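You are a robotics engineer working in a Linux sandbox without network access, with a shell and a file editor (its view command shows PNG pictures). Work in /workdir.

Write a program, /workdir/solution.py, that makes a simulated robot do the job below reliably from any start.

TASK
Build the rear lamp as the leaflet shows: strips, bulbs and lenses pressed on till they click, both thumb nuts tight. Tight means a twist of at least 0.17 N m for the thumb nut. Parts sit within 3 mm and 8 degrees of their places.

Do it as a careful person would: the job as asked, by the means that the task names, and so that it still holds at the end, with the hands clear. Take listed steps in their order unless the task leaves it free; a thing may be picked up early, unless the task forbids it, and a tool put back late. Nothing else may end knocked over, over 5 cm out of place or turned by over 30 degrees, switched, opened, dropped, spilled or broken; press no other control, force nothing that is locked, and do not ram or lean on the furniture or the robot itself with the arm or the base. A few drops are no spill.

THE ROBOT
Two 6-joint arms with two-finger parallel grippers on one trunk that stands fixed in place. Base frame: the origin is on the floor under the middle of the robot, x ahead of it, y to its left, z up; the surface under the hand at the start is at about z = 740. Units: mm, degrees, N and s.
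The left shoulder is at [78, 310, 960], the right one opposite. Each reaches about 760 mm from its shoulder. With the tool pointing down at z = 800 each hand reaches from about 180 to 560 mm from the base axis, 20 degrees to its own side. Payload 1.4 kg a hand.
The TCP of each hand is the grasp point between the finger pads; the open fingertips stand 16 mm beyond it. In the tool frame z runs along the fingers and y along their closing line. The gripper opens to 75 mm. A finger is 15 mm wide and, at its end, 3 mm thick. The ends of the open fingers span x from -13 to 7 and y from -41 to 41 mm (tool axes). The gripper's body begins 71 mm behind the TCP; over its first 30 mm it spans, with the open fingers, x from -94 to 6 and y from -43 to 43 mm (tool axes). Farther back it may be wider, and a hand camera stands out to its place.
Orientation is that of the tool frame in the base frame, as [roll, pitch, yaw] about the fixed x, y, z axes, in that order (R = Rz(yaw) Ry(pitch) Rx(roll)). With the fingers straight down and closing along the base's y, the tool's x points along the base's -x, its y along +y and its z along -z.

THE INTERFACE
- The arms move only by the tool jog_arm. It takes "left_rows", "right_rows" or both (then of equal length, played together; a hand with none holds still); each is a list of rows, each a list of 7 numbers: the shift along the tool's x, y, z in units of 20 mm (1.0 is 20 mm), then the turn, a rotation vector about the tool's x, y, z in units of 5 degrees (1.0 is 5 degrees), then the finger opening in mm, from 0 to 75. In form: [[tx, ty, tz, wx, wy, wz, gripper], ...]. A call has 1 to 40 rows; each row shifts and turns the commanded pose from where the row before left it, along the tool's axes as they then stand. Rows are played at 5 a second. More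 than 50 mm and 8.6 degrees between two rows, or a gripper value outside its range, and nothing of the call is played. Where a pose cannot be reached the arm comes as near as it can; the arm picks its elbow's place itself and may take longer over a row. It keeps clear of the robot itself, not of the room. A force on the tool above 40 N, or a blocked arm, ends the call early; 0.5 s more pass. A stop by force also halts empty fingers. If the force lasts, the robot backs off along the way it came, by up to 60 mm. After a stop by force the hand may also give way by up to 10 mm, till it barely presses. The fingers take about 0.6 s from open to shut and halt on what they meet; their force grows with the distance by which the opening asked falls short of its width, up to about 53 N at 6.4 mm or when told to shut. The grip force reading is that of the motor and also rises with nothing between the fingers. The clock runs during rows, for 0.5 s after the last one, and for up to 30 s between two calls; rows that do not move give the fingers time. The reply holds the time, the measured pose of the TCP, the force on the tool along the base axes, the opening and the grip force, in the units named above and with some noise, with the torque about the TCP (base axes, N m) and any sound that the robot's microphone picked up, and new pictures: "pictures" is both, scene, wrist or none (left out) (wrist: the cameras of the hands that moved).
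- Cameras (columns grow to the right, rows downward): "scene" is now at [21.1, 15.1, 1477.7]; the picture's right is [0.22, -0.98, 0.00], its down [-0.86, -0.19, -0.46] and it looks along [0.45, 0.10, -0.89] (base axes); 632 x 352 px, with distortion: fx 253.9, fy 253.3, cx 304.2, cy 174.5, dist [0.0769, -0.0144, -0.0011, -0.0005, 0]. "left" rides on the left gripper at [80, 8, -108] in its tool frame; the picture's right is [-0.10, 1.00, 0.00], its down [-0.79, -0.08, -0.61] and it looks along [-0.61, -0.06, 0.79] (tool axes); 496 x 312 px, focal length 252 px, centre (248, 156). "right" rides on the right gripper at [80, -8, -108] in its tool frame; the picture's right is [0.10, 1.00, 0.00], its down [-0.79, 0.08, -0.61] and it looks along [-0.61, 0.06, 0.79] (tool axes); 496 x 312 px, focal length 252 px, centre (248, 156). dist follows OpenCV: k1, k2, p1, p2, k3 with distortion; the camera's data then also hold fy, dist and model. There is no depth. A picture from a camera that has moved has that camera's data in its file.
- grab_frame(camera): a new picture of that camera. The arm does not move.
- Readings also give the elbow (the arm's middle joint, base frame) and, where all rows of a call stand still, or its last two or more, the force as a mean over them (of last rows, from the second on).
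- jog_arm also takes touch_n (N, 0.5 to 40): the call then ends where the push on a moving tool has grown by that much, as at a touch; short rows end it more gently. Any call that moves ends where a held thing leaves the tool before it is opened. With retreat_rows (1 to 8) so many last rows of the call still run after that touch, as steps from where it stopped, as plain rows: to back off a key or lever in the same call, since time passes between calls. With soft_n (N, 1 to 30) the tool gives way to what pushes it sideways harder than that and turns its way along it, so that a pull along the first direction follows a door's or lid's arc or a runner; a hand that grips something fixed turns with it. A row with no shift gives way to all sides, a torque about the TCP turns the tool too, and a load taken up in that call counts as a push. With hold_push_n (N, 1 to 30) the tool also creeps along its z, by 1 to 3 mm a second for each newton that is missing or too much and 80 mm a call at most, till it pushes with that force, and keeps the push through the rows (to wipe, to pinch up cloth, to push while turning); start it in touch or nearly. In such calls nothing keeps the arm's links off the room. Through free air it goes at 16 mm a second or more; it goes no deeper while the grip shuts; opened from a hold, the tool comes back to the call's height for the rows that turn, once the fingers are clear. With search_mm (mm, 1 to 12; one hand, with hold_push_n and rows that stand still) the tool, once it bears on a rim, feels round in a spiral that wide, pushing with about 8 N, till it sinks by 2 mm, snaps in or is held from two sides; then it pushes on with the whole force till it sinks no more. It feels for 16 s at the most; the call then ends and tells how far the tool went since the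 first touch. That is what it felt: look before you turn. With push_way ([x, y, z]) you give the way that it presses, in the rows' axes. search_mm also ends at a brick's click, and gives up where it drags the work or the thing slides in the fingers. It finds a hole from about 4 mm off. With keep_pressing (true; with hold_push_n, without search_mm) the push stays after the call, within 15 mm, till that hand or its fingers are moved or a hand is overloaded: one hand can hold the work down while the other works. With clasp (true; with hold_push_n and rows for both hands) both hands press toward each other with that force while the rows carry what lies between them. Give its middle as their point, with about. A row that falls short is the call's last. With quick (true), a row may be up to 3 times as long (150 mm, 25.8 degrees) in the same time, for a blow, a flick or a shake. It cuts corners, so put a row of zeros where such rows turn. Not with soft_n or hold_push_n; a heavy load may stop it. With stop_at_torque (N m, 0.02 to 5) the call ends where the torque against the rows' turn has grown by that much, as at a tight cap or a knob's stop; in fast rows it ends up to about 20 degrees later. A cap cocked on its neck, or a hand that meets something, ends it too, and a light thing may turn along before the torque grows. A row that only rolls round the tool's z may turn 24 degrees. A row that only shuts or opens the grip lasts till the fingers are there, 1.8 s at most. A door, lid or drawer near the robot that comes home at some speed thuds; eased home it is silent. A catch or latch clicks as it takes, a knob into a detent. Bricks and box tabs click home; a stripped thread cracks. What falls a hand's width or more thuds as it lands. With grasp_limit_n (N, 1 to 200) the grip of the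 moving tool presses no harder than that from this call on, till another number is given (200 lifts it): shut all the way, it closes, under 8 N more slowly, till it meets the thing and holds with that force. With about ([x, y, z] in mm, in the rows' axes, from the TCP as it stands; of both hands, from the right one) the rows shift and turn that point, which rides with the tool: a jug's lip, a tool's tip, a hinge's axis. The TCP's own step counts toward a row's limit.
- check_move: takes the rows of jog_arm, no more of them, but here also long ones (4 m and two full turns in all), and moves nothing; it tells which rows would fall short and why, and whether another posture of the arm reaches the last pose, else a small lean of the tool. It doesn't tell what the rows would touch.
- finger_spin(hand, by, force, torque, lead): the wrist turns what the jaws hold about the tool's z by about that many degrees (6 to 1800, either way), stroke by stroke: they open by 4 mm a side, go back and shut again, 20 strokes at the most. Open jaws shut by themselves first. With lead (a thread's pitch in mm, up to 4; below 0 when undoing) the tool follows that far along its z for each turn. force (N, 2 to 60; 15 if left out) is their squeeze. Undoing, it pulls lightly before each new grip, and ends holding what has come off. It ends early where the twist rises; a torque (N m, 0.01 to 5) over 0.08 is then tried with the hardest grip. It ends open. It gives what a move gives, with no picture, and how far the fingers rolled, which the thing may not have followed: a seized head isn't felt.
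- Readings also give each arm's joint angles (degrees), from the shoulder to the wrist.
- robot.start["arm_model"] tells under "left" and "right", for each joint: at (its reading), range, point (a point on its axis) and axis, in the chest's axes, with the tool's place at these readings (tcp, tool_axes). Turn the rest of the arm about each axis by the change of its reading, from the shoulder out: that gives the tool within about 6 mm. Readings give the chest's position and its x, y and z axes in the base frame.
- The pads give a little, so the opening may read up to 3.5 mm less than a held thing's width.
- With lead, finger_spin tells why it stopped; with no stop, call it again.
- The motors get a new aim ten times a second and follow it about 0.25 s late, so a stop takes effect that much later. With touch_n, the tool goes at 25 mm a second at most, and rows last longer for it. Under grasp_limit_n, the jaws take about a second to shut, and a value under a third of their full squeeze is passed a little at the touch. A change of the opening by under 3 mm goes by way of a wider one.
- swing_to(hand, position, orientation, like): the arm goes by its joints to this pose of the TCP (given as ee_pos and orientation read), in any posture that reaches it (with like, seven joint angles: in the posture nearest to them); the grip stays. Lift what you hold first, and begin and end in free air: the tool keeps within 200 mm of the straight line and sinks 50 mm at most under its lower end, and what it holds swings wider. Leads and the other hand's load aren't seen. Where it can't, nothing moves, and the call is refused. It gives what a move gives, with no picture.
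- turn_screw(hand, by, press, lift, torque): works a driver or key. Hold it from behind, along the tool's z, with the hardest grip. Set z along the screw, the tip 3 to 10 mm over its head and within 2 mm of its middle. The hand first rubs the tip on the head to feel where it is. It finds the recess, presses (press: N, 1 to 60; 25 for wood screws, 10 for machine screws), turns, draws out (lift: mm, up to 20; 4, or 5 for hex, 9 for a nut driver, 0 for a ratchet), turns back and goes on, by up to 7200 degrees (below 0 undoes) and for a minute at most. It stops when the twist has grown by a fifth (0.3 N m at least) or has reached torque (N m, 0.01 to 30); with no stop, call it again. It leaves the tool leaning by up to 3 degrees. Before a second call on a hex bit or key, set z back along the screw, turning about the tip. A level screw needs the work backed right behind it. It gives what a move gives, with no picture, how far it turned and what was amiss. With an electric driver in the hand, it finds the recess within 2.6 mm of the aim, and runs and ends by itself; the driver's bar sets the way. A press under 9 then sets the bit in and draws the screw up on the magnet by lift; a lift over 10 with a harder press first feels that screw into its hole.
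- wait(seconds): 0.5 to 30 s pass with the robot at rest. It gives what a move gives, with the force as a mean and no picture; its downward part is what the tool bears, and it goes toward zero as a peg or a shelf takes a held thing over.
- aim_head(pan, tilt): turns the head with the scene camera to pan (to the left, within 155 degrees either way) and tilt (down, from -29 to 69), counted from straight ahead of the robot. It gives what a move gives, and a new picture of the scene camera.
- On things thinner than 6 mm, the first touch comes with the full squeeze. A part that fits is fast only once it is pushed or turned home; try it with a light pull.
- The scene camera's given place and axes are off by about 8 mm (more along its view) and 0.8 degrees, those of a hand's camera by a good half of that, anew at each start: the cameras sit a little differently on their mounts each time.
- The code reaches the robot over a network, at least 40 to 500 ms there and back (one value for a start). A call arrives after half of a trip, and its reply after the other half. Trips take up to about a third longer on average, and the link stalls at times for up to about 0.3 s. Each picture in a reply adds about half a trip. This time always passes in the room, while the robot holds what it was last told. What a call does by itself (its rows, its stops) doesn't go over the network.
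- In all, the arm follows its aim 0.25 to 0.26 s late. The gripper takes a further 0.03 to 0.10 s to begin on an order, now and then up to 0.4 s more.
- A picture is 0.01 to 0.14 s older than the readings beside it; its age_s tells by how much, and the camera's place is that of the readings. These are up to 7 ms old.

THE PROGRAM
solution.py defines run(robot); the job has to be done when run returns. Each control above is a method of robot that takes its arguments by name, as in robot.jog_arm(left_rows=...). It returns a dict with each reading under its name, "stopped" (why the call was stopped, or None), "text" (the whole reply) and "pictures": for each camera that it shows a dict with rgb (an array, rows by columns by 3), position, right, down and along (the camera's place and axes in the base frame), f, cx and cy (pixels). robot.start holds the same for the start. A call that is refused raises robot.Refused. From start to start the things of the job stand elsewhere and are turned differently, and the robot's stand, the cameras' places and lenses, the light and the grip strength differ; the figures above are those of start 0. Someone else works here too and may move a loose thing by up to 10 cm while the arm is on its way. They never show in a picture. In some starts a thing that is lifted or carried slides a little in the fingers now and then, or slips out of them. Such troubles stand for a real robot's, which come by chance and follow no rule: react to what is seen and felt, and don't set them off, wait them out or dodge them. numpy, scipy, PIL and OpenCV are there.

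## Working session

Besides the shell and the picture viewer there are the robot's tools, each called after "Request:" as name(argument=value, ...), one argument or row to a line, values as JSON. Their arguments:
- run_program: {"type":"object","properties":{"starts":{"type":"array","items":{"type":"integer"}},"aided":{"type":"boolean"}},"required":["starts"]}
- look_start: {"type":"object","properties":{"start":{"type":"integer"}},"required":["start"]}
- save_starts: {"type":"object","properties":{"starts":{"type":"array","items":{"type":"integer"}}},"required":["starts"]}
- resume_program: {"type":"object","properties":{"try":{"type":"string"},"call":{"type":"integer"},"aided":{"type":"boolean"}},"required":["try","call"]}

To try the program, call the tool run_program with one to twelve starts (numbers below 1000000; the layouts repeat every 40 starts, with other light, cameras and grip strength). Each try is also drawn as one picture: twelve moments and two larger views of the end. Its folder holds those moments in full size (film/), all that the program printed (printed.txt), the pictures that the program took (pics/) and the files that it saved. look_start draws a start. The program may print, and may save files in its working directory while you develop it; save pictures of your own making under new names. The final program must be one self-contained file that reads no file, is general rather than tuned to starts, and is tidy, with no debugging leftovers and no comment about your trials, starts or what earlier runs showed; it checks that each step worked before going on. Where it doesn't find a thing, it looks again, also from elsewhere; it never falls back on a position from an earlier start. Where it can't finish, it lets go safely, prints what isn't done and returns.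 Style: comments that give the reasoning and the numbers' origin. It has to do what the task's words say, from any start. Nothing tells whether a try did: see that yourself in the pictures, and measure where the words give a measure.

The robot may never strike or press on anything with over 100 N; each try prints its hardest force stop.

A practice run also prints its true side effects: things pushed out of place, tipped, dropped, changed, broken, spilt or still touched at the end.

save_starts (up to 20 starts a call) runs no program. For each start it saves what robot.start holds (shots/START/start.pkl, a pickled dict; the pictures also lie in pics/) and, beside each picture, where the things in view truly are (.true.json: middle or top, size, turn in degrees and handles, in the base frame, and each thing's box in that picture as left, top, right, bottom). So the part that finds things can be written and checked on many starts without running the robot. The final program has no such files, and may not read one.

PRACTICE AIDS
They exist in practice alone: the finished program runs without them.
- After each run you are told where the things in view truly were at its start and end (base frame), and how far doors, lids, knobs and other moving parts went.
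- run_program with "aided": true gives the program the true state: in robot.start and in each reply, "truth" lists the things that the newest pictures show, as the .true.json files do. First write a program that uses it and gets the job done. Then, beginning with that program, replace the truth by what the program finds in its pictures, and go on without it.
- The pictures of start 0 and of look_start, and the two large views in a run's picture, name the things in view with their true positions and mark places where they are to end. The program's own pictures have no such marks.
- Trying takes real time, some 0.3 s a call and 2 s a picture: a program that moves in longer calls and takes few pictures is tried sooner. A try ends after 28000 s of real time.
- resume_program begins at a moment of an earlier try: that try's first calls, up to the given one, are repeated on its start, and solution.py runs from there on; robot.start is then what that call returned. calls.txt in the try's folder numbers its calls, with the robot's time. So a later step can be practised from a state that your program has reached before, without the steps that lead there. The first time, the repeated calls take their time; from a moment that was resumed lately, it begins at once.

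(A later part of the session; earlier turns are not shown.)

```bash
cd /workdir && cat src/00_head.py src/10_geometry.py src/20_shapes.py src/25_parts.py
```

```text
"""Builds the rear lamp: strips, reflector cups, bulbs, lenses, bezel, thumb nuts.

Lengths are in mm, angles in degrees, forces in N; a pose is a 4 x 4 matrix.
"""
import cv2
import numpy as np


# ---------------------------------------------------------------- geometry

UP = np.array([0., 0., 1.])
DOWN = np.diag([-1., 1., -1.])      # tool axes with the fingers straight down
norm = np.linalg.norm


def rot(vector):
    return cv2.Rodrigues(np.radians(np.asarray(vector, float)))[0]


def pose(point=(0, 0, 0), turn=(0, 0, 0)):
    T = np.eye(4)
    T[:3, :3] = turn if np.ndim(turn) == 2 else rot(turn)
    T[:3, 3] = point
    return T


def inv(T):
    return pose(-T[:3, 3] @ T[:3, :3], T[:3, :3].T)


def put(T, points):
    return np.asarray(points, float) @ T[:3, :3].T + T[:3, 3]


def step(x):
    return pose(x[:3], x[3:6])


def gap(A, B):
    """The step (shift, rotation vector) that leads from pose A to pose B, in A's axes."""
    D = inv(A) @ B
    w = np.array([D[2, 1] - D[1, 2], D[0, 2] - D[2, 0], D[1, 0] - D[0, 1]]) / 2
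    angle = np.degrees(np.arctan2(norm(w), (np.trace(D) - 2) / 2))
    return np.concatenate([D[:3, 3], w * angle / max(norm(w), 1e-12)])


def spin(yaw):
    return pose(turn=(0, 0, yaw))


def shifted(T, by):
    return pose(by) @ T


def raised(T, by):
    return shifted(T, (0, 0, by))


def heading(vector):
    return np.degrees(np.arctan2(vector[1], vector[0]))


def along(yaw):
    return np.array([np.cos(np.radians(yaw)), np.sin(np.radians(yaw)), 0.])


def wrap(angle, period=360):
    return (angle + period / 2) % period - period / 2


def lean(T):
    """Angle between a pose's z axis and the vertical."""
    return np.degrees(np.arccos(np.clip(T[2, 2], -1, 1)))


def apart(A, B):
    return norm(A[:2, 3] - B[:2, 3])


def tool_pose(point, yaw=0, tilt=0):
    """Fingers down, closing line level; tilt swings the fingertips forward, towards yaw."""
    return pose(point, rot((0, 0, yaw)) @ rot((0, -tilt, 0)) @ DOWN)


def slopes(function, size, h=0.01):
    """Jacobian of a function of a vector, at zero."""
    f0 = function(np.zeros(size))
    return np.stack([(function(h * e) - f0) / h for e in np.eye(size)], -1)


# ---------------------------------------------------------------- kinematics
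# Axes, link lengths and ranges are those of robot.start["arm_model"]. sign is +1 for the
# left arm and -1 for the right. The joints: turret, shoulder, elbow, wrist pitch, yaw, roll.

JOINT_LOW = np.array([-148., -88., 2., -88., 2., -118.])
JOINT_HIGH = np.array([173., 118., 175., 88., 178., 118.])
UPPER_ARM, FOREARM, FOREARM_BEND = 264., np.hypot(245, 60), np.degrees(np.arctan2(60, 245))
WRIST_LINK = 74.
WRIST_IN_TOOL = np.array([-44., 0., -166.3])


def shoulder(sign):
    return np.array([60., 300. * sign, 960.])


def chain(sign, q):
    """Poses of shoulder, elbow, wrist pitch joint, wrist centre and tool."""
    frames = [pose(shoulder(sign), (0, 0, -sign * q[0])) @ pose((20, 0, 0), (0, q[1], 0))]
    for link in (pose((0, 0, UPPER_ARM), (0, q[2] - 90, 0)),
                 pose((245, 0, 60), (0, q[3] - 90, 0)),
                 pose((0, 0, -WRIST_LINK), rot((sign * (q[4] - 90), 0, 0)) @ rot((0, 0, sign * q[5]))),
                 pose(WRIST_IN_TOOL, DOWN)):
        frames.append(frames[-1] @ link)
    return frames


def forward(sign, q):
    return chain(sign, q)[-1]


def joints(sign, T):
    """Joint angles for a tool pose; beyond reach the elbow comes out past its range."""
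    wrist = put(T, WRIST_IN_TOOL) - shoulder(sign)
    turret = heading(wrist)
    Q = rot((0, 0, -turret)) @ T[:3, :3] @ DOWN
    pitch = np.arctan2(Q[0, 2], Q[2, 2])
    r = norm(wrist[:2]) + WRIST_LINK * np.sin(pitch) - 20
    z = wrist[2] + WRIST_LINK * np.cos(pitch)
    d = np.hypot(r, z)
    at_shoulder, at_elbow = np.degrees(np.arccos(np.clip(
        [(UPPER_ARM ** 2 + d * d - FOREARM ** 2) / (2 * UPPER_ARM * d),
         (UPPER_ARM ** 2 + FOREARM ** 2 - d * d) / (2 * UPPER_ARM * FOREARM)], -1, 1)))
    upper = 90 - heading((r, z)) - at_shoulder
    elbow = 180 + FOREARM_BEND - at_elbow
    return np.array([-sign * turret, upper, elbow, wrap(np.degrees(pitch) - upper - elbow + 180),
                     90 - sign * np.degrees(np.arcsin(np.clip(Q[1, 2], -1, 1))),
                     sign * heading((Q[1, 1], Q[1, 0]))])


def joint_room(q):
    """Degrees left to the nearest joint limit; the elbow also has to stay bent by 20."""
    return min((q - JOINT_LOW).min(), (JOINT_HIGH - q).min(), q[2] - FOREARM_BEND - 17)


# ---------------------------------------------------------------- shapes
# All sizes were measured in pictures of the hand cameras. A part's origin is the middle
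# of its underside.

# Which way the colour changes from outside an edge to inside it (red, green, blue).
ANY, REDDER = (0, 0, 0), (.77, -.45, -.45)
LIGHTER, DARKER = (.58, .58, .58), (-.58, -.58, -.58)


def circle(r, z, count=16, at=(0, 0), start=0., stop=360.):
    a = np.radians(start + (np.arange(count) + .5) * (stop - start) / count)
    return np.c_[at[0] + r * np.cos(a), at[1] + r * np.sin(a), np.full(count, float(z))]


def grid(xs, ys, zs):
    return np.array(np.meshgrid(xs, ys, zs), float).reshape(3, -1).T


class Shape:
    """What a camera sees of a thing.

    An edge is a row of: point, the normals of the two faces that meet there, the change
    of colour across it, and whether it also shows while both faces are in view.
    """

    def __init__(self):
        self.edges = np.zeros((0, 13))
        self.lumps = []     # convex point sets; they hide what lies behind them
        self.drums = []     # (radius, bottom, top) about the z axis: hide the thing's own edges
        self.probes = []    # (points, {tint: weight}): colours expected in and around it

    def add(self, points, first, second, change, crease=False):
        columns = [np.broadcast_to(c, (len(points), 3)) for c in (points, first, second, change)]
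        self.edges = np.vstack([self.edges, np.c_[(*columns, np.full(len(points), crease))]])

    def turned(self, profile, change, at=(0, 0), count=32, creases=(), sides=()):
        """A body of revolution; the profile's (radius, z) run with the material on the left."""
        profile = np.array(profile, float)
        d = np.diff(profile, axis=0)
        normals = np.c_[d[:, 1], -d[:, 0]] / norm(d, axis=1)[:, None]
        for i in range(1, len(profile) - 1):
            first, second = (circle(*n, count) for n in normals[i - 1:i + 1])
            self.add(circle(*profile[i], count, at), first, second, change, i in creases)
        for i in sides:     # a round wall shows its outline on one of many lines
            facets = circle(*normals[i], 72)
            lines = max(2, round(norm(d[i]) / 4))
            for share in (np.arange(lines) + .5) / lines:
                self.add(circle(*(profile[i] + share * d[i]), 72, at, 2.5, 362.5),
                         facets, np.roll(facets, -1, 0), change)

    def boxed(self, half, profile, change, at=(0, 0), spacing=4., trim=2.):
        """A rectangular body; the profile's (offset from the rectangle, z) run upwards."""
        profile = np.array(profile, float)
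        d = np.diff(profile, axis=0)
        normals = np.c_[d[:, 1], -d[:, 0]] / norm(d, axis=1)[:, None]
        for side in range(4):
            out, run = along(90 * side), along(90 * side + 90)
            length = half[1 - side % 2] - trim
            row = np.linspace(-length, length, int(2 * length / spacing) + 2)[:, None] * run
            for i in range(1, len(profile) - 1):
                middle = out * (half[side % 2] + profile[i, 0]) + (*at, profile[i, 1])
                first, second = (out * n[0] + UP * n[1] for n in normals[i - 1:i + 1])
                self.add(middle + row, first, second, change)

    def keep(self, test):
        self.edges = self.edges[test(*self.edges[:, :3].T)]

    def visible(self, eye):
        """The edges that make an outline as seen from this point."""
        edges = self.edges
        ray = eye - edges[:, :3]
        first, second = (ray * edges[:, 3:6]).sum(1), (ray * edges[:, 6:9]).sum(1)
        edges = edges[(first * second < 0) | ((edges[:, 12] > 0) & (first > 0) & (second > 0))]
        for radius, bottom, top in self.drums:
            point, ray = edges[:, :3], eye - edges[:, :3]
            enter, leave = (np.maximum(z - point[:, 2], 0) / ray[:, 2] for z in (bottom, top))
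            nearest = -(point[:, :2] * ray[:, :2]).sum(1) / (ray[:, :2] ** 2).sum(1)
            passes = point[:, :2] + np.clip(nearest, enter, leave)[:, None] * ray[:, :2]
            edges = edges[(norm(passes, axis=1) > radius - .3) | (point[:, 2] > top - .1)]
        return edges


TABLE = 740.            # given with the task; the filter absorbs what it is off by
TABLE_HALF = np.array([650., 350.])
# The leaflet leans back from its foot line, its x axis; it is read from the side of -y.
LEAFLET_HALF = np.array([210., 148.5])
LEAFLET_FACE = pose(turn=(60, 0, 0)) @ pose((0, LEAFLET_HALF[1], 0))
DECK = 22.5             # top of the housing above the table
SOCKETS = [(u, 17.6) for u in (-111, -37, 37, 111)]     # in the housing's frame, TURN to FOG
FRAMES = [(u, -41.2) for u in (-100, 100)]
STUDS = [(u, 17.6) for u in (-175, 175)]
LIGHTS = ["orange", "red", "white", "red"]              # the leaflet's colours, TURN to FOG


def surround(r, bottom, top, margin):
    """Points just outside the outline of an upright cylinder whose x axis faces the camera."""
    return np.vstack([circle(r + margin, top, 8, start=80, stop=280),
                      circle(r + margin, bottom, 8, start=-100, stop=100)])


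def drum(r, bottom, top, at=(0, 0)):
    return np.vstack([circle(r, bottom, 16, at), circle(r, top, 16, at)])


def rim(half, z, count=10):
    """Points along a rectangle."""
    return np.vstack([grid(np.linspace(-half[0], half[0], count), (-half[1], half[1]), [z]),
                      grid((-half[0], half[0]), np.linspace(-half[1], half[1], count // 2), [z])])


def bulb_shape(colour):
    shape = Shape()
    shape.turned([(0, 15.5), (9, 15.5), (9, 30), (5.5, 34), (0, 34)],
                 ANY if colour == "white" else REDDER, count=24, sides=[1, 2])
    shape.lumps = [drum(9, 2, 34)]
    shape.probes = [(np.vstack([circle(5.5, z, 6) for z in (20, 26, 31)]), {colour: 1}),
                    (surround(9, 12, 33, 4), {colour: -1})]
    return shape


def lens_shape(colour):
    shape = Shape()
    shape.turned([(0, 0), (28.5, 0), (28.5, 2.5), (26, 2.5), (26, 37.5), (23.5, 40), (0, 40)],
                 ANY if colour == "white" else REDDER, count=48, sides=[3])
    shape.drums = [(26, 0, 37.5)]
    shape.lumps = [np.vstack([circle(28.5, 0), circle(27, 40)])]
    shape.probes = [(np.vstack([circle(21, 38, 12), circle(10, 38, 4), circle(22, 8, 8)]), {colour: 1}),
                    (surround(27, 0, 39, 6), {colour: -1})]
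    return shape


def cup_shape():
    shape = Shape()
    shape.turned([(13, 0), (21.5, 0), (21.5, 15), (19.5, 15), (13, 2), (13, 0)], ANY, count=40,
                 creases=[2], sides=[1])
    shape.lumps = [drum(21.5, 0, 15)]
    shape.probes = [(np.vstack([circle(19.5, 14, 14), circle(16, 8, 10, start=70, stop=290)]),
                     {"table": -.6, "white": .4}),
                    (surround(21.5, -3, 15, 6), {"table": .6, "white": -.4})]
    return shape


def nut_shape():
    shape = Shape()
    shape.turned([(0, 6.5), (11.1, 6.5), (11.1, 15), (0, 15)], DARKER, count=24, sides=[1])
    shape.lumps = [drum(11.5, 0, 15)]
    shape.probes = [(np.vstack([circle(8, 14, 8), circle(8, 8, 8)]), {"dark": 1}),
                    (surround(11.5, 4, 15, 4), {"dark": -1})]
    return shape


def strip_shape():
    shape = Shape()
    shape.boxed((45, 12), [(-1, 0), (0, 0), (0, 14), (-1, 14)], REDDER)
    for x, y in grid((-1, 1), (-1, 1), [0])[:, :2]:
        shape.add(grid([45 * x], [12 * y], (3, 7, 11)), (x, 0, 0), (0, y, 0), REDDER)
    shape.lumps = [grid((-45, 45), (-12, 12), (0, 14))]
    shape.probes = [(rim((41, 8), 7), {"red": 1}), (rim((55, 22), 7), {"red": -1})]
    return shape


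def bezel_shape():
    shape = Shape()
    for u, _ in SOCKETS:
        shape.turned([(28, 0), (31.5, 0), (31.5, 9), (28, 9)], ANY, (u, 0), 40)
    shape.keep(lambda x, y, z: abs(y) > 17)
    for u, _ in SOCKETS:
        shape.turned([(30, 9), (27, 9), (27, 0), (30, 0)], ANY, (u, 0), 40, creases=[1])
    shape.lumps = [drum(31.5, 0, 9, (u, 0)) for u, _ in SOCKETS] + [grid((-188, 188), (-13, 13), (0, 9))]
    solid = [circle(29.3, 7, 8, (u, 0)) for u, _ in SOCKETS] + [
        grid((-165, -150, -74, 0, 74, 150, 165), (-7, 7), [7])]
    clear = [circle(14, 4, 4, (u, 0)) for u, _ in SOCKETS] + [
        grid((-165, -74, 0, 74, 165), (-30, 30), [4]), grid((-200, 200), (-5, 5), [4])]
    shape.probes = [(np.vstack(solid), {"grey": 1}), (np.vstack(clear), {"grey": -1})]
    return shape


def housing_shape():
    shape = Shape()
    shape.boxed((195, 62), [(-9, 0), (0, 0), (0, DECK - 2.5), (-2.5, DECK), (-9, DECK)], DARKER,
                spacing=7, trim=8)
    for at in SOCKETS:
        shape.turned([(0, DECK), (11.9, DECK), (11.9, DECK + 9), (10.3, DECK + 10.6), (0, DECK + 10.6)],
                     LIGHTER, at)
    for at in FRAMES:
        shape.boxed((48.3, 15.5), [(-1, DECK), (0, DECK), (0, DECK + 3.3), (-1, DECK + 3.3)], LIGHTER, at)
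    shape.lumps = [grid((-195, 195), (-62, 62), (0, DECK))]
    shape.probes = [(rim((186, 54), DECK - 3, 20), {"dark": .8}),
                    (rim((212, 80), DECK / 2, 20), {"dark": -.8}),
                    (np.vstack([circle(7, DECK + 8, 4, at) for at in SOCKETS]), {"white": .2})]
    return shape


def rack_shape():
    shape = Shape()
    shape.boxed((75, 17), [(-1, 0), (0, 0), (0, 5), (-1, 5)], ANY)
    shape.lumps = [grid((-75, 75), (-17, 17), (0, 10))]
    shape.probes = [(rim((70, 12), 5, 14), {"white": 1}), (rim((85, 27), 2, 14), {"white": -1})]
    return shape


def table_shape():
    shape = Shape()
    shape.boxed(TABLE_HALF, [(-9, -25), (0, -25), (0, 0), (-9, 0)], ANY, spacing=25)
    shape.keep(lambda x, y, z: z > -1)
    shape.probes = [(rim(TABLE_HALF - 22, 0, 24), {"table": 1}), (rim(TABLE_HALF + 22, 0, 24), {"table": -1})]
    return shape


def leaflet_shape():
    shape = Shape()
    shape.boxed(LEAFLET_HALF, [(-9, -1), (0, -1), (0, 0), (-9, 0)], LIGHTER, spacing=10)
    shape.edges = shape.edges[shape.edges[:, 2] == 0]
    shape.edges[:, 12] = 1
    shape.edges[:, :3] = put(LEAFLET_FACE, shape.edges[:, :3])
    for columns in (slice(3, 6), slice(6, 9)):
        shape.edges[:, columns] = shape.edges[:, columns] @ LEAFLET_FACE[:3, :3].T
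    shape.lumps = [put(LEAFLET_FACE, rim(LEAFLET_HALF + 8, 0))]
    inside, outside = (put(LEAFLET_FACE, rim(LEAFLET_HALF + d, 0, 16)) for d in (-12, 14))
    shape.probes = [(inside, {"white": 1}), (outside[outside[:, 2] < 150], {"white": -1})]
    return shape


SHAPES = {("table", None): table_shape(), ("leaflet", None): leaflet_shape(),
          ("cup", None): cup_shape(), ("nut", None): nut_shape(), ("strip", None): strip_shape(),
          ("bezel", None): bezel_shape(), ("housing", None): housing_shape(), ("rack", None): rack_shape(),
          **{("bulb", c): bulb_shape(c) for c in LIGHTS}, **{("lens", c): lens_shape(c) for c in LIGHTS}}
ROUND = ("bulb", "lens", "cup", "nut")

# A finger's outline as the hand camera sees it, in the tool's frame: x, thickness, z.
FINGER = np.array([(6.7, 24.9, -53.3), (6.7, 7.4, -11.9), (6.5, 2.6, 16), (5.9, .1, 15.8),
                   (-4.4, .1, 15.9), (-17.3, .1, 1.5), (-47, 2.1, -31)])


def finger_shape(opening, eye):
    shape = Shape()
    for side in (-1, 1):
        corners = (FINGER + (0, opening / 2, 0)) * (1, side, 1)
        for a, b in zip(corners, corners[1:]):
            count = int(np.clip(norm(b - a) / 3, 2, 12))
            out = side * np.cross(b - a, eye - a)
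            sight = np.cross(out, b - a)
            out, sight = out / norm(out), sight / norm(sight)
            shape.add(a + (np.arange(count)[:, None] + .5) / count * (b - a), out + sight, out - sight, DARKER)
        base = grid((-60, 7), (side * opening / 2, side * (opening / 2 + 26)), [-72])
        shape.lumps += [corners[1:], np.vstack([corners[[0, 1, 5, 6]], base])]
    shape.lumps.append(grid((-94, 8), (-78, 78), (-63, -80)))
    return shape


# The plate that the arms stand on hangs over the table's front edge.
PLATE = grid((-150, 148), (-405, 405), (880, 894))


def arm_lumps(sign, q):
    """Convex bodies around an arm's links, for what it hides."""
    frames = chain(sign, q)
    knots = [shoulder(sign) - 50 * UP] + [f[:3, 3] for f in frames[:4]] + [put(frames[4], (-44, 0, -80))]
    ball = np.vstack([np.eye(3), -np.eye(3), grid((-1, 1), (-1, 1), (-1, 1)) / 1.73]) * 62
    return [np.vstack([a + ball, b + ball]) for a, b in zip(knots, knots[1:])] + [
        put(frames[4], grid((-94, 10), (-65, 65), (-100, 16))),
        put(frames[4], grid((-20, 108), (-25, 25), (-140, -95)))]
```

```bash
cd /workdir && cat src/30_vision.py src/40_filter.py src/50_world.py
```

```text
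# ---------------------------------------------------------------- pictures

def ramp(x, low, high):
    return np.clip((x - low) / (high - low), 0, 1)


def blur(image, sigma):
    return cv2.GaussianBlur(image, (0, 0), sigma)


class View:
    """One picture. free marks the pixels that show something else than the gripper."""

    def __init__(self, picture):
        self.rgb = picture["rgb"].astype(np.float32)
        self.focal = np.array([picture["f"], picture.get("fy", picture["f"])])
        self.centre = np.array([picture["cx"], picture["cy"]]) - .5
        self.distortion = picture.get("dist")
        axes = np.linalg.svd(np.c_[picture["right"], picture["down"], picture["along"]])
        self.given = pose(picture["position"], axes[0] @ axes[2])
        self.free = np.ones(self.rgb.shape[:2], np.uint8)
        smooth = blur(self.rgb, .8)
        self.slope = [cv2.Scharr(smooth, cv2.CV_32F, *d) / 32 for d in ((1, 0), (0, 1))]
        self.tints = {}

    def pixels(self, points):
        u = points[..., :2] / np.maximum(points[..., 2:], 1.)
        if self.distortion is not None:
            k1, k2, p1, p2, k3 = self.distortion
            x, y = u[..., 0], u[..., 1]
            r = np.minimum(x * x + y * y, 3)
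            u = np.stack([x * k + 2 * p1 * x * y + p2 * (r + 2 * x * x),
                          y * k + p1 * (r + 2 * y * y) + 2 * p2 * x * y], -1)
        return u * self.focal + self.centre

    @staticmethod
    def sample(image, pixels):
        """The image's values at an array of pixels; zero outside of it."""
        flat = np.clip(pixels.reshape(-1, 2), -9, 9999).astype(np.float32)
        padded = np.resize(flat, (len(flat) // 1024 + 1, 1024, 2))
        values = cv2.remap(image, padded, None, cv2.INTER_LINEAR)
        return values.reshape(-1, *image.shape[2:])[:len(flat)].reshape(pixels.shape[:-1] + image.shape[2:])

    def paint(self, mask, lumps, value, grow):
        """Draws convex point sets, given in the camera's frame."""
        for lump in lumps:
            if lump[:, 2].min() > 10:
                hull = cv2.convexHull(np.round(self.pixels(lump)).astype(np.int32))
                cv2.fillConvexPoly(mask, hull, value)
                cv2.polylines(mask, [hull], True, value, 2 * grow + 1)

    def find_tints(self, bare, tone):
        """Rates each pixel for each colour class, against the bare table around it.

        bare marks where the table may show; tone is the table's (red, blue) over green, as
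        logarithms. Ratios of colours don't change in shadows, and the local table colour
        takes out the camera's colour cast. Returns the tone as found in this picture.
        """
        log = np.log(blur(self.rgb, .8) + 6)
        look = np.dstack([log[..., 0] - log[..., 1], log[..., 2] - log[..., 1], log.mean(2)])
        for reach in (.1, .06, .04):
            table = bare & (norm(look[..., :2] - tone, axis=2) < reach) & (look[..., 2] > 3.9)
            if table.sum() > 1500:
                tone = np.median(look[table][:, :2], 0)
        level = np.median(look[table][:, 2]) if table.sum() > 1500 else 4.8
        sums = np.dstack([look * table[..., None], table]).astype(np.float32)
        sums = cv2.resize(blur(cv2.resize(sums, None, fx=.25, fy=.25, interpolation=cv2.INTER_AREA), 4),
                          table.shape[::-1]) + 1e-3 * np.array([*tone, level, 1], np.float32)
        red, blue, light = np.moveaxis(look - sums[..., :3] / sums[..., 3:], 2, 0)
        coloured = ramp(red, .2, .45)
        yellow = ramp(-blue / np.maximum(red, .1), .35, .65)
        grey = ramp(blue - .3 * red, .025, .085) * (1 - coloured)
        dark = ramp(-light, .45, .8)
        odd = np.maximum(ramp(np.hypot(red, blue), .03, .09), ramp(abs(light), .12, .35))
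        self.tints = {"red": coloured * (1 - yellow), "orange": coloured * yellow,
                      "dark": grey * dark, "white": grey * (1 - dark), "grey": grey, "table": 1 - odd}
        return tone

    def outline(self, shape, M, free):
        """A shape's edges in view at pose M in the camera's frame: edges, pixels, outward normals."""
        edges = shape.visible(inv(M)[:3, 3])
        points = put(M, edges[:, :3])
        at = self.pixels(points)
        tangent = np.cross(edges[:, 3:6], edges[:, 6:9])
        run = self.pixels(points + .1 * tangent @ M[:3, :3].T) - at
        out = self.pixels(points + .1 * (edges[:, 3:6] + edges[:, 6:9]) @ M[:3, :3].T) - at
        normals = run[:, ::-1] * (1, -1) / (norm(run, axis=1)[:, None] + 1e-12)
        normals *= np.sign((normals * out).sum(1))[:, None]
        seen = (self.sample(free, at) > 0) & (points[:, 2] > 30)
        return edges[seen], at[seen], normals[seen]

    def nearest_edges(self, at, normals, change, reach, least):
        """Looks along each normal for an edge of the picture: its distance, and whether there is one."""
        steps = np.arange(-reach, reach + .01, .5)
        line = at[:, None] + steps[:, None] * normals[:, None]
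        gx, gy = (self.sample(s, line) for s in self.slope)
        nx, ny = normals[:, 0, None, None], normals[:, 1, None, None]
        across, askew = gx * nx + gy * ny, gx * ny - gy * nx
        known = change.any(1)[:, None]
        strength = np.where(known, -(across * change[:, None]).sum(2), norm(across, axis=2))
        strength -= .5 * np.where(known, abs((askew * change[:, None]).sum(2)), norm(askew, axis=2))
        before, middle, after = strength[:, :-2], strength[:, 1:-1], strength[:, 2:]
        peak = (middle > before) & (middle >= after) & (middle > least * 1.73)
        best = (peak * np.sqrt(abs(middle)) * np.exp(-.5 * (steps[1:-1] / reach) ** 2)).argmax(1)
        pick = np.arange(len(at)), best
        fine = .25 * (before - after)[pick] / np.minimum((before - 2 * middle + after)[pick], -1e-6)
        return steps[1:-1][best] + fine, peak[pick]

    def fit(self, shape, M, prior, free, reaches=(5, 3, 2, 2), worth=20, least=1.2, start=np.zeros(6)):
        """Moves a shape from pose M till its outline lies on the picture's edges.

        prior is the covariance of that step. Neighbouring edge points err alike, so all
        together count for no more than worth points of 0.3 px each, and a seventh unknown
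        lets the whole outline swell or shrink, as blur and sharpening make it do.
        Returns the step, its covariance, the share of the outline found, and its length.
        """
        x = np.r_[start, 0.]
        stiffness = np.diag(np.full(7, 1 / .25 ** 2))
        stiffness[:6, :6] = np.linalg.inv(prior)
        for reach in reaches:
            now = M @ step(x)
            edges, at, normals = self.outline(shape, now, free)
            if len(edges) < 8:
                return np.zeros(6), prior, 0., 0
            distance, found = self.nearest_edges(at, normals, edges[:, 9:12], reach, least)
            J = slopes(lambda d: (self.pixels(put(now @ step(d), edges[:, :3])) * normals).sum(1), 6)
            J = np.c_[J, np.ones(len(J))]
            wanted = distance + J[:, :6] @ x[:6]
            for _ in range(4):
                miss = wanted - J @ x
                weight = found / (1 + (3.5 * miss / reach) ** 2) ** 2 / .3 ** 2 * min(1, worth / len(J))
                H = stiffness + J.T @ (J * weight[:, None])
                x = np.linalg.solve(H, J.T @ (weight * wanted))
        share = np.mean(found & (abs(wanted - J @ x) < .8))
        return x[:6], np.linalg.inv(H)[:6, :6], share, len(J)

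    def match(self, shape, camera, places, yaws, free):
        """How well the colours fit a shape standing at each of many places (1 at best).

        Without yaws the shape is round, and its x axis is turned towards the camera.
        """
        if yaws is None:
            yaws = heading((camera[:3, 3] - places).T)
        c, s = np.cos(np.radians(yaws))[:, None], np.sin(np.radians(yaws))[:, None]
        score, shown = 0., 1.
        for points, weights in shape.probes:
            x, y, z = points.T
            world = np.stack([c * x - s * y, s * x + c * y, z + 0 * c], -1) + places[:, None]
            at = self.pixels(put(inv(camera), world))
            seen = self.sample(free, at) > 0
            value = self.sample(sum(w * self.tints[t] for t, w in weights.items()), at)
            score = score + (value * seen).sum(1) / np.maximum(seen.sum(1), .4 * len(points))
            shown = np.minimum(shown, seen.mean(1))
        return score * (shown > .15)


# ---------------------------------------------------------------- what is where
# The arms' readings are off by degrees, and the cameras sit askew. One Kalman filter holds
# these errors together with the poses of all things, so that every look at a thing also
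# calibrates the arm that looks.

class Filter:
    def __init__(self):
        self.P = np.zeros((0, 0))
        self.owners = []

    def add(self, owner, sigmas):
        """Takes up unknowns; the owner's nudge() gets their corrections."""
        owner.slots = len(self.P) + np.arange(len(sigmas))
        self.owners.append(owner)
        self.P = np.pad(self.P, (0, len(sigmas)))
        self.fade(owner.slots, sigmas)

    def fade(self, slots, sigmas, keep=0.):
        """Forgets what is known about some unknowns, but for the share to keep."""
        keep = np.broadcast_to(keep, len(slots))
        self.P[slots] *= keep[:, None]
        self.P[:, slots] *= keep
        self.P[slots, slots] += np.square(sigmas) * (1 - keep ** 2)

    def spread(self, slots, A):
        return A @ self.P[np.ix_(slots, slots)] @ A.T

    def update(self, slots, A, prior, x, posterior):
        """A fit has narrowed the quantity A @ unknowns from (0, prior) to (x, posterior)."""
        gain = self.P[:, slots] @ A.T @ np.linalg.inv(prior)
        self.P -= gain @ (prior - posterior) @ gain.T
        self.P = (self.P + self.P.T) / 2
        change = gain @ x
        for owner in self.owners:
            owner.nudge(change[owner.slots])


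class Thing:
    def __init__(self, kind, colour, T):
        self.kind, self.colour, self.T = kind, colour, T
        self.shape = SHAPES[kind, colour]

    def nudge(self, change):
        self.T = self.T @ step(change)

    def __str__(self):
        return f"{self.colour} {self.kind}" if self.colour else self.kind


class Head:
    """The scene camera. The task gives its error as about 8 mm and 0.8 degrees."""
    SIGMAS = [6, 6, 10, .6, .6, .6]

    def __init__(self):
        self.name = "scene"
        self.error = np.zeros(6)
        self.tone = np.array([.05, -.17])

    def nudge(self, change):
        self.error += change

    def camera(self, view, change=0.):
        return view.given @ step(self.error + change)


class Hand:
    """An arm's errors and its camera."""
    # Joint offsets; sag of shoulder, elbow and wrist; offset of the tool; play of the joints.
    PLAY = [.05, .08, .08, .2, .25, .3]
    SIGMAS = [1.5, 1.5, 1.5, 2.5, 2.5, 3.5] + [.5, .5, .5] + [.8, .8, .8, .3, .3, .3] + PLAY

    def __init__(self, name):
        self.name = name
        self.sign = 1 if name == "left" else -1
        self.error = np.zeros(len(self.SIGMAS))
        self.tone = np.array([.05, -.18])
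        # The camera's place and axes as the task gives them.
        self.mount = pose((80, 8 * self.sign, -108),
                          rot((0, 0, 5.7 * self.sign)) @ rot((0, -37.6, 0)) @ rot((0, 0, 90)))

    def nudge(self, change):
        self.error += change

    def levers(self, q):
        """How far the hand stands out from shoulder, elbow and wrist, in arm's lengths."""
        frames = chain(self.sign, q)
        hand = put(frames[3], (0, 0, -60))
        return np.array([(hand - f[:3, 3]) @ along(-self.sign * q[0]) for f in frames[:3]]) / 400

    def bias(self, levers, error):
        return error[:6] + error[15:] + np.r_[0, error[6:9] * levers, 0, 0]

    def true(self, q, change=0., levers=None):
        """Where the tool truly is at these joint readings."""
        error = self.error + change
        levers = self.levers(q) if levers is None else levers
        return forward(self.sign, q + self.bias(levers, error)) @ step(error[9:15])

    def aim(self, T):
        """The joint readings at which the tool truly is at T."""
        q = joints(self.sign, T @ inv(step(self.error[9:15])))
        return q - self.bias(self.levers(q), self.error)

    def camera(self, view, change=0.):
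        return self.true(view.joints, change, view.levers) @ self.mount

    def find_mount(self, views):
        """Finds the camera's place on the gripper from the fingers' outline at several openings."""
        M = inv(self.mount)
        shapes = [finger_shape(view.opening, self.mount[:3, 3]) for view in views]
        whole = np.pad(np.ones(np.subtract(views[0].free.shape, 4), np.uint8), 2)
        for reaches in ((30, 20, 12, 8), (8, 5, 3), (3, 2, 2)):
            spread, shares = np.diag(np.square([4.5, 4.5, 4.5, .4, .4, .4])), []
            M[:3, :3] = self.mount[:3, :3].T if reaches[0] > 3 else M[:3, :3]
            for view, shape in zip(views, shapes):
                x, after, share, _ = view.fit(shape, M, spread, whole, reaches, 30, 6)
                M, spread = M @ step(x), after if reaches[0] < 30 else spread
                shares.append(share)
        return inv(M), min(shares)


class World:
    """The things on the table, and how pictures correct them."""
    STANDING = np.array([15, 15, .3, .15, .15, 6])     # a thing just found: it stands on the table

    def __init__(self):
        self.filter = Filter()
        self.things = []
        self.table = self.leaflet = self.housing = None

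    def add(self, kind, colour, T):
        thing = Thing(kind, colour, T)
        self.filter.add(thing, self.STANDING)
        self.things.append(thing)
        return thing

    def develop(self, view, eye):
        """Works out a new picture's colour classes."""
        view.eye = eye
        if self.table:
            patches = [put(self.table.T, grid((x, x + 100), (y, y + 100), [0]) * .97)
                       for x in range(-650, 650, 100) for y in range(-350, 350, 100)]
        else:       # most of what lies in front of the left arm is table
            patches = [grid((220, 550), (-100, 600), [TABLE])]
        bare = np.zeros_like(view.free)
        view.paint(bare, [put(inv(eye.camera(view)), patch) for patch in patches], 1, 0)
        eye.tone = view.find_tints(bare * self.unhidden(view, None, [self.leaflet]) > 0, eye.tone)

    def unhidden(self, view, thing, others=None):
        """The pixels that neither the gripper nor another thing takes up."""
        free = view.free.copy()
        camera = inv(view.eye.camera(view))
        for other in self.things if others is None else others:
            if other and other is not thing:
                view.paint(free, [put(camera @ other.T, lump) for lump in other.shape.lumps], 0, 1)
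        free[:2] = free[-2:] = free[:, :2] = free[:, -2:] = 0
        return free

    def search(self, view, shape, centre, radius, spacing, yaws, free):
        """The place near centre, and the yaw, at which the colours fit a shape best: score, pose."""
        steps = np.arange(-(radius // spacing), radius // spacing + 1) * spacing
        places = grid(steps, steps, [0])
        places = places[norm(places, axis=1) <= radius] + centre
        best = -1, None
        for yaw in [None] if yaws is None else yaws:
            turns = None if yaw is None else np.full(len(places), yaw)
            score = view.match(shape, view.eye.camera(view), places, turns, free)
            if score.max() > best[0]:
                best = score.max(), pose(places[score > score.max() - .02].mean(0), (0, 0, yaw or 0))
        return best

    def link(self, view, thing):
        """A thing's pose in the camera's frame, the unknowns it depends on, and how it does."""
        eye, count = view.eye, len(view.eye.slots)
        M = inv(eye.camera(view)) @ thing.T
        A = np.c_[slopes(lambda d: gap(M, inv(eye.camera(view, d)) @ thing.T), count), np.eye(6)]
        return M, np.r_[eye.slots, thing.slots], A

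    def observe(self, view, thing, free, start=None, least=.55, **how):
        """Fits a thing's outline and, if enough of it is found, corrects the filter by it."""
        M, slots, A = self.link(view, thing)
        prior = self.filter.spread(slots, A) + np.diag(np.square([.1, .1, .1, .05, .05, .05]))
        start = np.zeros(6) if start is None else gap(thing.T, start)
        x, posterior, share, count = view.fit(thing.shape, M, prior, free, start=start, **how)
        view.last = x, share, count, np.sqrt(x @ np.linalg.solve(prior, x))
        if share < least:
            return False
        self.filter.update(slots, A, prior, x, posterior)
        return True
```

```bash
cd /workdir && cat dev/sol.py dev/replay.py dev/cu.py dev/arm0.py dev/logwrap.py dev/common.py dev/ld.py dev/reach.py
```

```text
# loads the source parts as one namespace
import glob as _g
for _f in sorted(_g.glob('/workdir/src/[0-9]*.py')): exec(compile(open(_f).read(),_f,'exec'))
from common import pics,bgr,up,label,load,pickle,json,sys,os,glob
from common import grid as montage
def readpose(r,side):
    a=r[side+'_orientation']; return pose(r[side+'_ee_pos'],rot((0,0,a[2]))@rot((0,a[1],0))@rot((a[0],0,0)))
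def canvas(view,k=2,gam=.7): return up(bgr(view.rgb.astype(np.uint8),False,gam),k)
def dots(im,u,k=2,col=(0,255,0),r=12):
    for p in np.clip(u,-50,2000): cv2.circle(im,tuple(np.round(((p+.5)*k-.5)*16).astype(int).tolist()),r,col,-1,cv2.LINE_AA,4)
    return im
from sol import *
np.set_printoptions(legacy='1.25')
def handview(w,h,p,r):
    v=View(p); v.joints=joints(h.sign,readpose(r,h.name)); v.levers=h.levers(v.joints); v.opening=r[h.name+'_opening']
    v.paint(v.free,[put(inv(h.mount),l) for l in finger_shape(v.opening,h.mount[:3,3]).lumps],0,2)
    w.filter.fade(h.slots[15:],h.PLAY); h.error[15:]=0
    w.develop(v,h); return v
def start_world(p,r):
    w=World(); head=Head(); w.filter.add(head,head.SIGMAS); v=View(p)
    L=[PLATE]+[l for side,sg in (('left',1),('right',-1)) for l in arm_lumps(sg,joints(sg,readpose(r,side)))]
    v.paint(v.free,[put(inv(v.given),l) for l in L],0,2); w.develop(v,head)
    free=w.unhidden(v,None)
    s,T=w.search(v,SHAPES['housing',None],(400,250,TABLE),400,14,range(0,180,10),free)
    y=heading(T[:3,0]); s,T=w.search(v,SHAPES['housing',None],T[:3,3],20,3,np.r_[y-8:y+9:2,y+172:y+189:2],free)
    w.housing=w.add('housing',None,T); w.observe(v,w.housing,free,least=.3); info=[round(s,2),v.last[1:3]]
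    y=heading(T[:3,0]); s,T=w.search(v,SHAPES['table',None],T[:3,3],220,15,np.arange(y-12,y+13,3),free)
    w.table=w.add('table',None,T); w.observe(v,w.table,free,least=.3,reaches=(8,5,3,2)); info+=[round(s,2),v.last[1:3]]
    w.develop(v,head)
    y=wrap(heading(w.table.T[:3,0])+90,180)-90
    s,T=w.search(v,SHAPES['leaflet',None],w.table.T[:3,3],300,10,np.arange(y-12,y+13,3),free)
    w.leaflet=w.add('leaflet',None,T); w.observe(v,w.leaflet,free,least=.1,reaches=(8,5,3,2)); info+=[round(s,2),v.last[1:3]]
    return w,head,v,info
def overlay(w,v,k=2,things=None):
    im=canvas(v,k)
    for t in things or w.things: dots(im,v.outline(t.shape,inv(v.eye.camera(v))@t.T,v.free)[1],k)
    return im
if __name__=='__main__':
    import time; ims=[]
    for st in (41,43,44,47,55,64):
        t0=time.time(); n,c,p,r=pics(f'006_start{st}','scene')[1]; w,head,v,info=start_world(p,r)
        H=[t for t in r['truth'] if t['name']=='lamp housing'][0]
        print(st,round(time.time()-t0,1),info,H['centre'],H['yaw'],[(t.T[:2,3].round(),round(heading(t.T[:3,0]),1)) for t in w.things])
        ims.append(overlay(w,v,1.4))
    cv2.imwrite('../v/a.png',montage(ims,2))
from common import *
from geo0 import *
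def closeups():
    out=[]
    for st in (41,43,44,47,55,64):
        L=load(f'/workdir/runs/006_start{st}/log.pkl')
        for k,(n,name,kw,r) in enumerate(L):
            if name=='note' and kw[0]=='closeup':
                j=k+1
                while j<len(L) and L[j][1]!='note' and not (L[j][3]['pictures']): j+=1
                if j<len(L) and L[j][1]!='note':
                    for c,p in L[j][3]['pictures'].items(): out.append((st,L[j][0],c,p,L[j][3],kw[1]))
    return out
if __name__=='__main__':
    C=closeups(); print(len(C))
    import collections; print(collections.Counter(c[5]['name'] for c in C))
    for key in ('bulb','cup','lens','nut','strip','bezel'):
        ims=[]
        for st,n,c,p,r,t in C:
            if key not in t['name']: continue
            v=View(p); u=v.px(put(inv(v.T),np.array([t['centre']])))[0]
            h={'bulb':45,'cup':60,'lens':75,'nut':45,'strip':90,'bezel':150}[key]
            im=cv2.getRectSubPix(bgr(p,False,0.75),(2*h,2*h),(float(u[0]),float(u[1])))[::-1,::-1]
            ims.append(label(up(np.ascontiguousarray(im),240/2/h),f"{st}.{n}{c[0]} {t['yaw']:.0f}"))
        print(key,len(ims)); cv2.imwrite(f'../v/cu_{key}.png',grid(ims[:30],6))
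import numpy as np, cv2
from scipy.spatial.transform import Rotation as Rot
np.set_printoptions(precision=2,suppress=True,linewidth=160)
DOWN=np.diag([-1.,1,-1])
def rot(v): return Rot.from_rotvec(np.radians(np.asarray(v,float))).as_matrix()
def pose(p=(0,0,0),R=np.eye(3)):
    T=np.eye(4);T[:3,:3]=R;T[:3,3]=p;return T
def inv(T): return pose(-T[:3,:3].T@T[:3,3],T[:3,:3].T)
def put(T,P): return np.asarray(P,float)@T[:3,:3].T+T[:3,3]
def step(x): return pose(x[:3],rot(x[3:6]))
def gap(A,B):
    D=inv(A)@B; return np.r_[D[:3,3],Rot.from_matrix(D[:3,:3]).as_rotvec(degrees=True)]
def tool(p,yaw=0,tilt=0): return pose(p,rot((0,0,yaw))@rot((0,-tilt,0))@DOWN)
LO=np.array([-148,-88,15,-88,2,-118.]);HI=np.array([173,118,175,88,178,118.])
def fk(s,q):
    T=pose((60,300*s,960),rot((0,0,-s*q[0])))@pose((20,0,0),rot((0,q[1],0)))@pose((0,0,264),rot((0,q[2]-90,0)))@pose((245,0,60),rot((0,q[3]-90,0)))@pose((0,0,-74),rot((s*(q[4]-90),0,0))@rot((0,0,s*q[5])))
    return T@pose((-44,0,-166.3),DOWN)
def ik(s,T):
    W=put(T,(-44,0,-166.3))-(60,300*s,960); az=np.degrees(np.arctan2(W[1],W[0]))
    Q=rot((0,0,-az))@T[:3,:3]@DOWN
    a=-np.arcsin(np.clip(Q[1,2],-1,1)); ph=np.arctan2(Q[0,2],Q[2,2]); b=np.arctan2(Q[1,0],Q[1,1])
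    r=np.hypot(W[0],W[1])+74*np.sin(ph)-20; z=W[2]+74*np.cos(ph); d=np.hypot(r,z); l1,l2=264,np.hypot(245,60)
    if d>l1+l2-1: return None
    q2=90-np.degrees(np.arctan2(z,r)+np.arccos(np.clip((l1*l1+d*d-l2*l2)/(2*l1*d),-1,1)))
    q3=193.76-np.degrees(np.arccos(np.clip((l1*l1+l2*l2-d*d)/(2*l1*l2),-1,1)))
    q=np.array([-s*az,q2,q3,np.degrees(ph)-q2-q3+180,90+s*np.degrees(a),s*np.degrees(b)])
    return q if ((q>LO+2)&(q<HI-2)).all() else None
class Arm:
    def __init__(s,robot,side):
        s.r=robot;s.side=side;s.s=1 if side=='left' else -1;s.last=robot.start
        s.cmd=s.read(); s.g=75.; s.base=np.array([60,300.*s.s])
    def read(s): return pose(s.last[s.side+'_ee_pos'],Rot.from_euler('xyz',s.last[s.side+'_orientation'],degrees=True).as_matrix())
    def q(s): return np.delete(np.array(s.last[s.side+'_joint angles']),2)
    def play(s,path,g=None,still=0,**kw):
        s.g=s.g if g is None else g; path=list(path)+[path[-1] if len(path) else s.cmd]*still
        while path:
            part,path=path[:40],path[40:]; rows=[]
            for T in part:
                d=gap(s.cmd,T); rows.append([*map(float,d[:3]/20),*map(float,d[3:]/5),float(s.g)]); s.cmd=T
            k=dict(kw)
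            if path: k.pop('pictures',None)
            s.last=s.r.jog_arm(**{s.side+'_rows':rows},**k)
            odd=[l for l in s.last['text'].split('\n') if not l.startswith(('left_','right_','chest','head','t:')) and 'allow' not in l]
            if odd: print(s.side,s.last['t'],odd)
            if s.last['stopped'] or any('out of reach' in l for l in odd):
                s.cmd=s.read(); break
        return s.last
    def line(s,T,mm=30,deg=7,**kw):
        d=gap(s.cmd,T); n=int(max(1,np.ceil(np.linalg.norm(d[:3])/mm),np.ceil(np.linalg.norm(d[3:])/deg)))
        return s.play([s.cmd@step(d*(i+1)/n) for i in range(n)],**kw)
    def jpath(s,q0,q1):
        for n in range(1,200):
            P=[fk(s.s,q0+(q1-q0)*i/n) for i in range(n+1)]
            D=np.array([gap(a,b) for a,b in zip(P,P[1:])])
            if np.linalg.norm(D[:,:3],axis=1).max()<45 and np.linalg.norm(D[:,3:],axis=1).max()<8: return P[1:]
    def go(s,T,**kw):
        q1=ik(s.s,T); q0=ik(s.s,s.cmd)
        if q0 is None: q0=s.q()
        if q1 is None: return None
        return s.play(s.jpath(q0,q1),**kw)
    def polar(s,az,r,z,turn=0,tilt=0):
        return tool([*(s.base+r*np.array([np.cos(np.radians(az)),np.sin(np.radians(az))])),z],az+turn,tilt)
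import pickle as _pk
class Logged:
    """development only: records every call and reply"""
    def __init__(s,robot):
        s._r=robot; s.start=robot.start; s.Refused=robot.Refused
        s._f=open('log.pkl','wb'); s._n=0; s._put('start',{},robot.start)
    def _put(s,name,kw,r):
        _pk.dump((s._n,name,kw,r),s._f); s._f.flush(); s._n+=1
    def note(s,*a):
        _pk.dump((s._n-1,'note',a,None),s._f); s._f.flush()
    def __getattr__(s,name):
        fn=getattr(s._r,name)
        def call(**kw):
            r=fn(**kw); s._put(name,kw,r); return r
        return call
import numpy as np, cv2, pickle, glob, json, sys, os
from scipy.spatial.transform import Rotation as Rot
from ld import load
np.set_printoptions(precision=2,suppress=True,linewidth=170)
def pics(run,cam=None):
    out=[]
    for n,name,kw,r in load(f'/workdir/runs/{run}/log.pkl'):
        if r is None: continue
        for c,p in r['pictures'].items():
            if cam is None or c==cam: out.append((n,c,p,r))
    return out
def bgr(p,rot=True,gam=1):
    im=p['rgb'][...,::-1] if isinstance(p,dict) else p[...,::-1]
    if gam!=1: im=(255*(im/255.)**gam).astype(np.uint8)
    return np.ascontiguousarray(im[::-1,::-1] if rot else im)
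def grid(ims,cols):
    ims=list(ims)
    H=max(i.shape[0] for i in ims);W=max(i.shape[1] for i in ims)
    ims=[cv2.copyMakeBorder(i,0,H-i.shape[0],0,W-i.shape[1],0) for i in ims]
    while len(ims)%cols: ims.append(np.zeros_like(ims[0]))
    return np.vstack([np.hstack(ims[i:i+cols]) for i in range(0,len(ims),cols)])
def up(im,k): return cv2.resize(im,None,fx=k,fy=k,interpolation=cv2.INTER_CUBIC)
def label(im,t):
    im=im.copy(); cv2.putText(im,str(t),(3,13),0,0.45,(0,255,255),1); return im
import pickle
def load(path):
    out=[]
    with open(path,'rb') as f:
        while True:
            try: out.append(pickle.load(f))
            except EOFError: break
            except pickle.UnpicklingError: break
    return out
import json,glob,numpy as np
np.set_printoptions(precision=0,suppress=True,linewidth=170)
B=np.array([[60,300],[60,-300.]])
def things(k):
    out={}
    for f in glob.glob(f'/workdir/shots/{k}/pics/*.true.json'):
        for t in json.load(open(f))['things']: out[(t['name'],round(t['centre'][0]),round(t['centre'][1]))]=t
    return list(out.values())
if __name__=='__main__':
  for k in range(40):
    T=things(k); H=[t for t in T if t['name']=='lamp housing'][0]; a=np.radians(H['yaw']); R=np.array([[np.cos(a),-np.sin(a)],[np.sin(a),np.cos(a)]])
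    S=np.array([[u,17.6] for u in (-175,-111,-37,37,111,175)])@R.T+H['centre'][:2]
    S=S[np.argsort(-S[:,1])]
    d=np.linalg.norm(S[:,None]-B,axis=2)
    far=sorted([(int(np.linalg.norm(np.array(t['centre'][:2])-B,axis=1).min()),t['name'].split()[-1]) for t in T if t is not H])
    print(k,len(T),'L',d[:,0],'R',d[2:,1],[f'{n}{x}' for x,n in far if x>530 or x<190])
```

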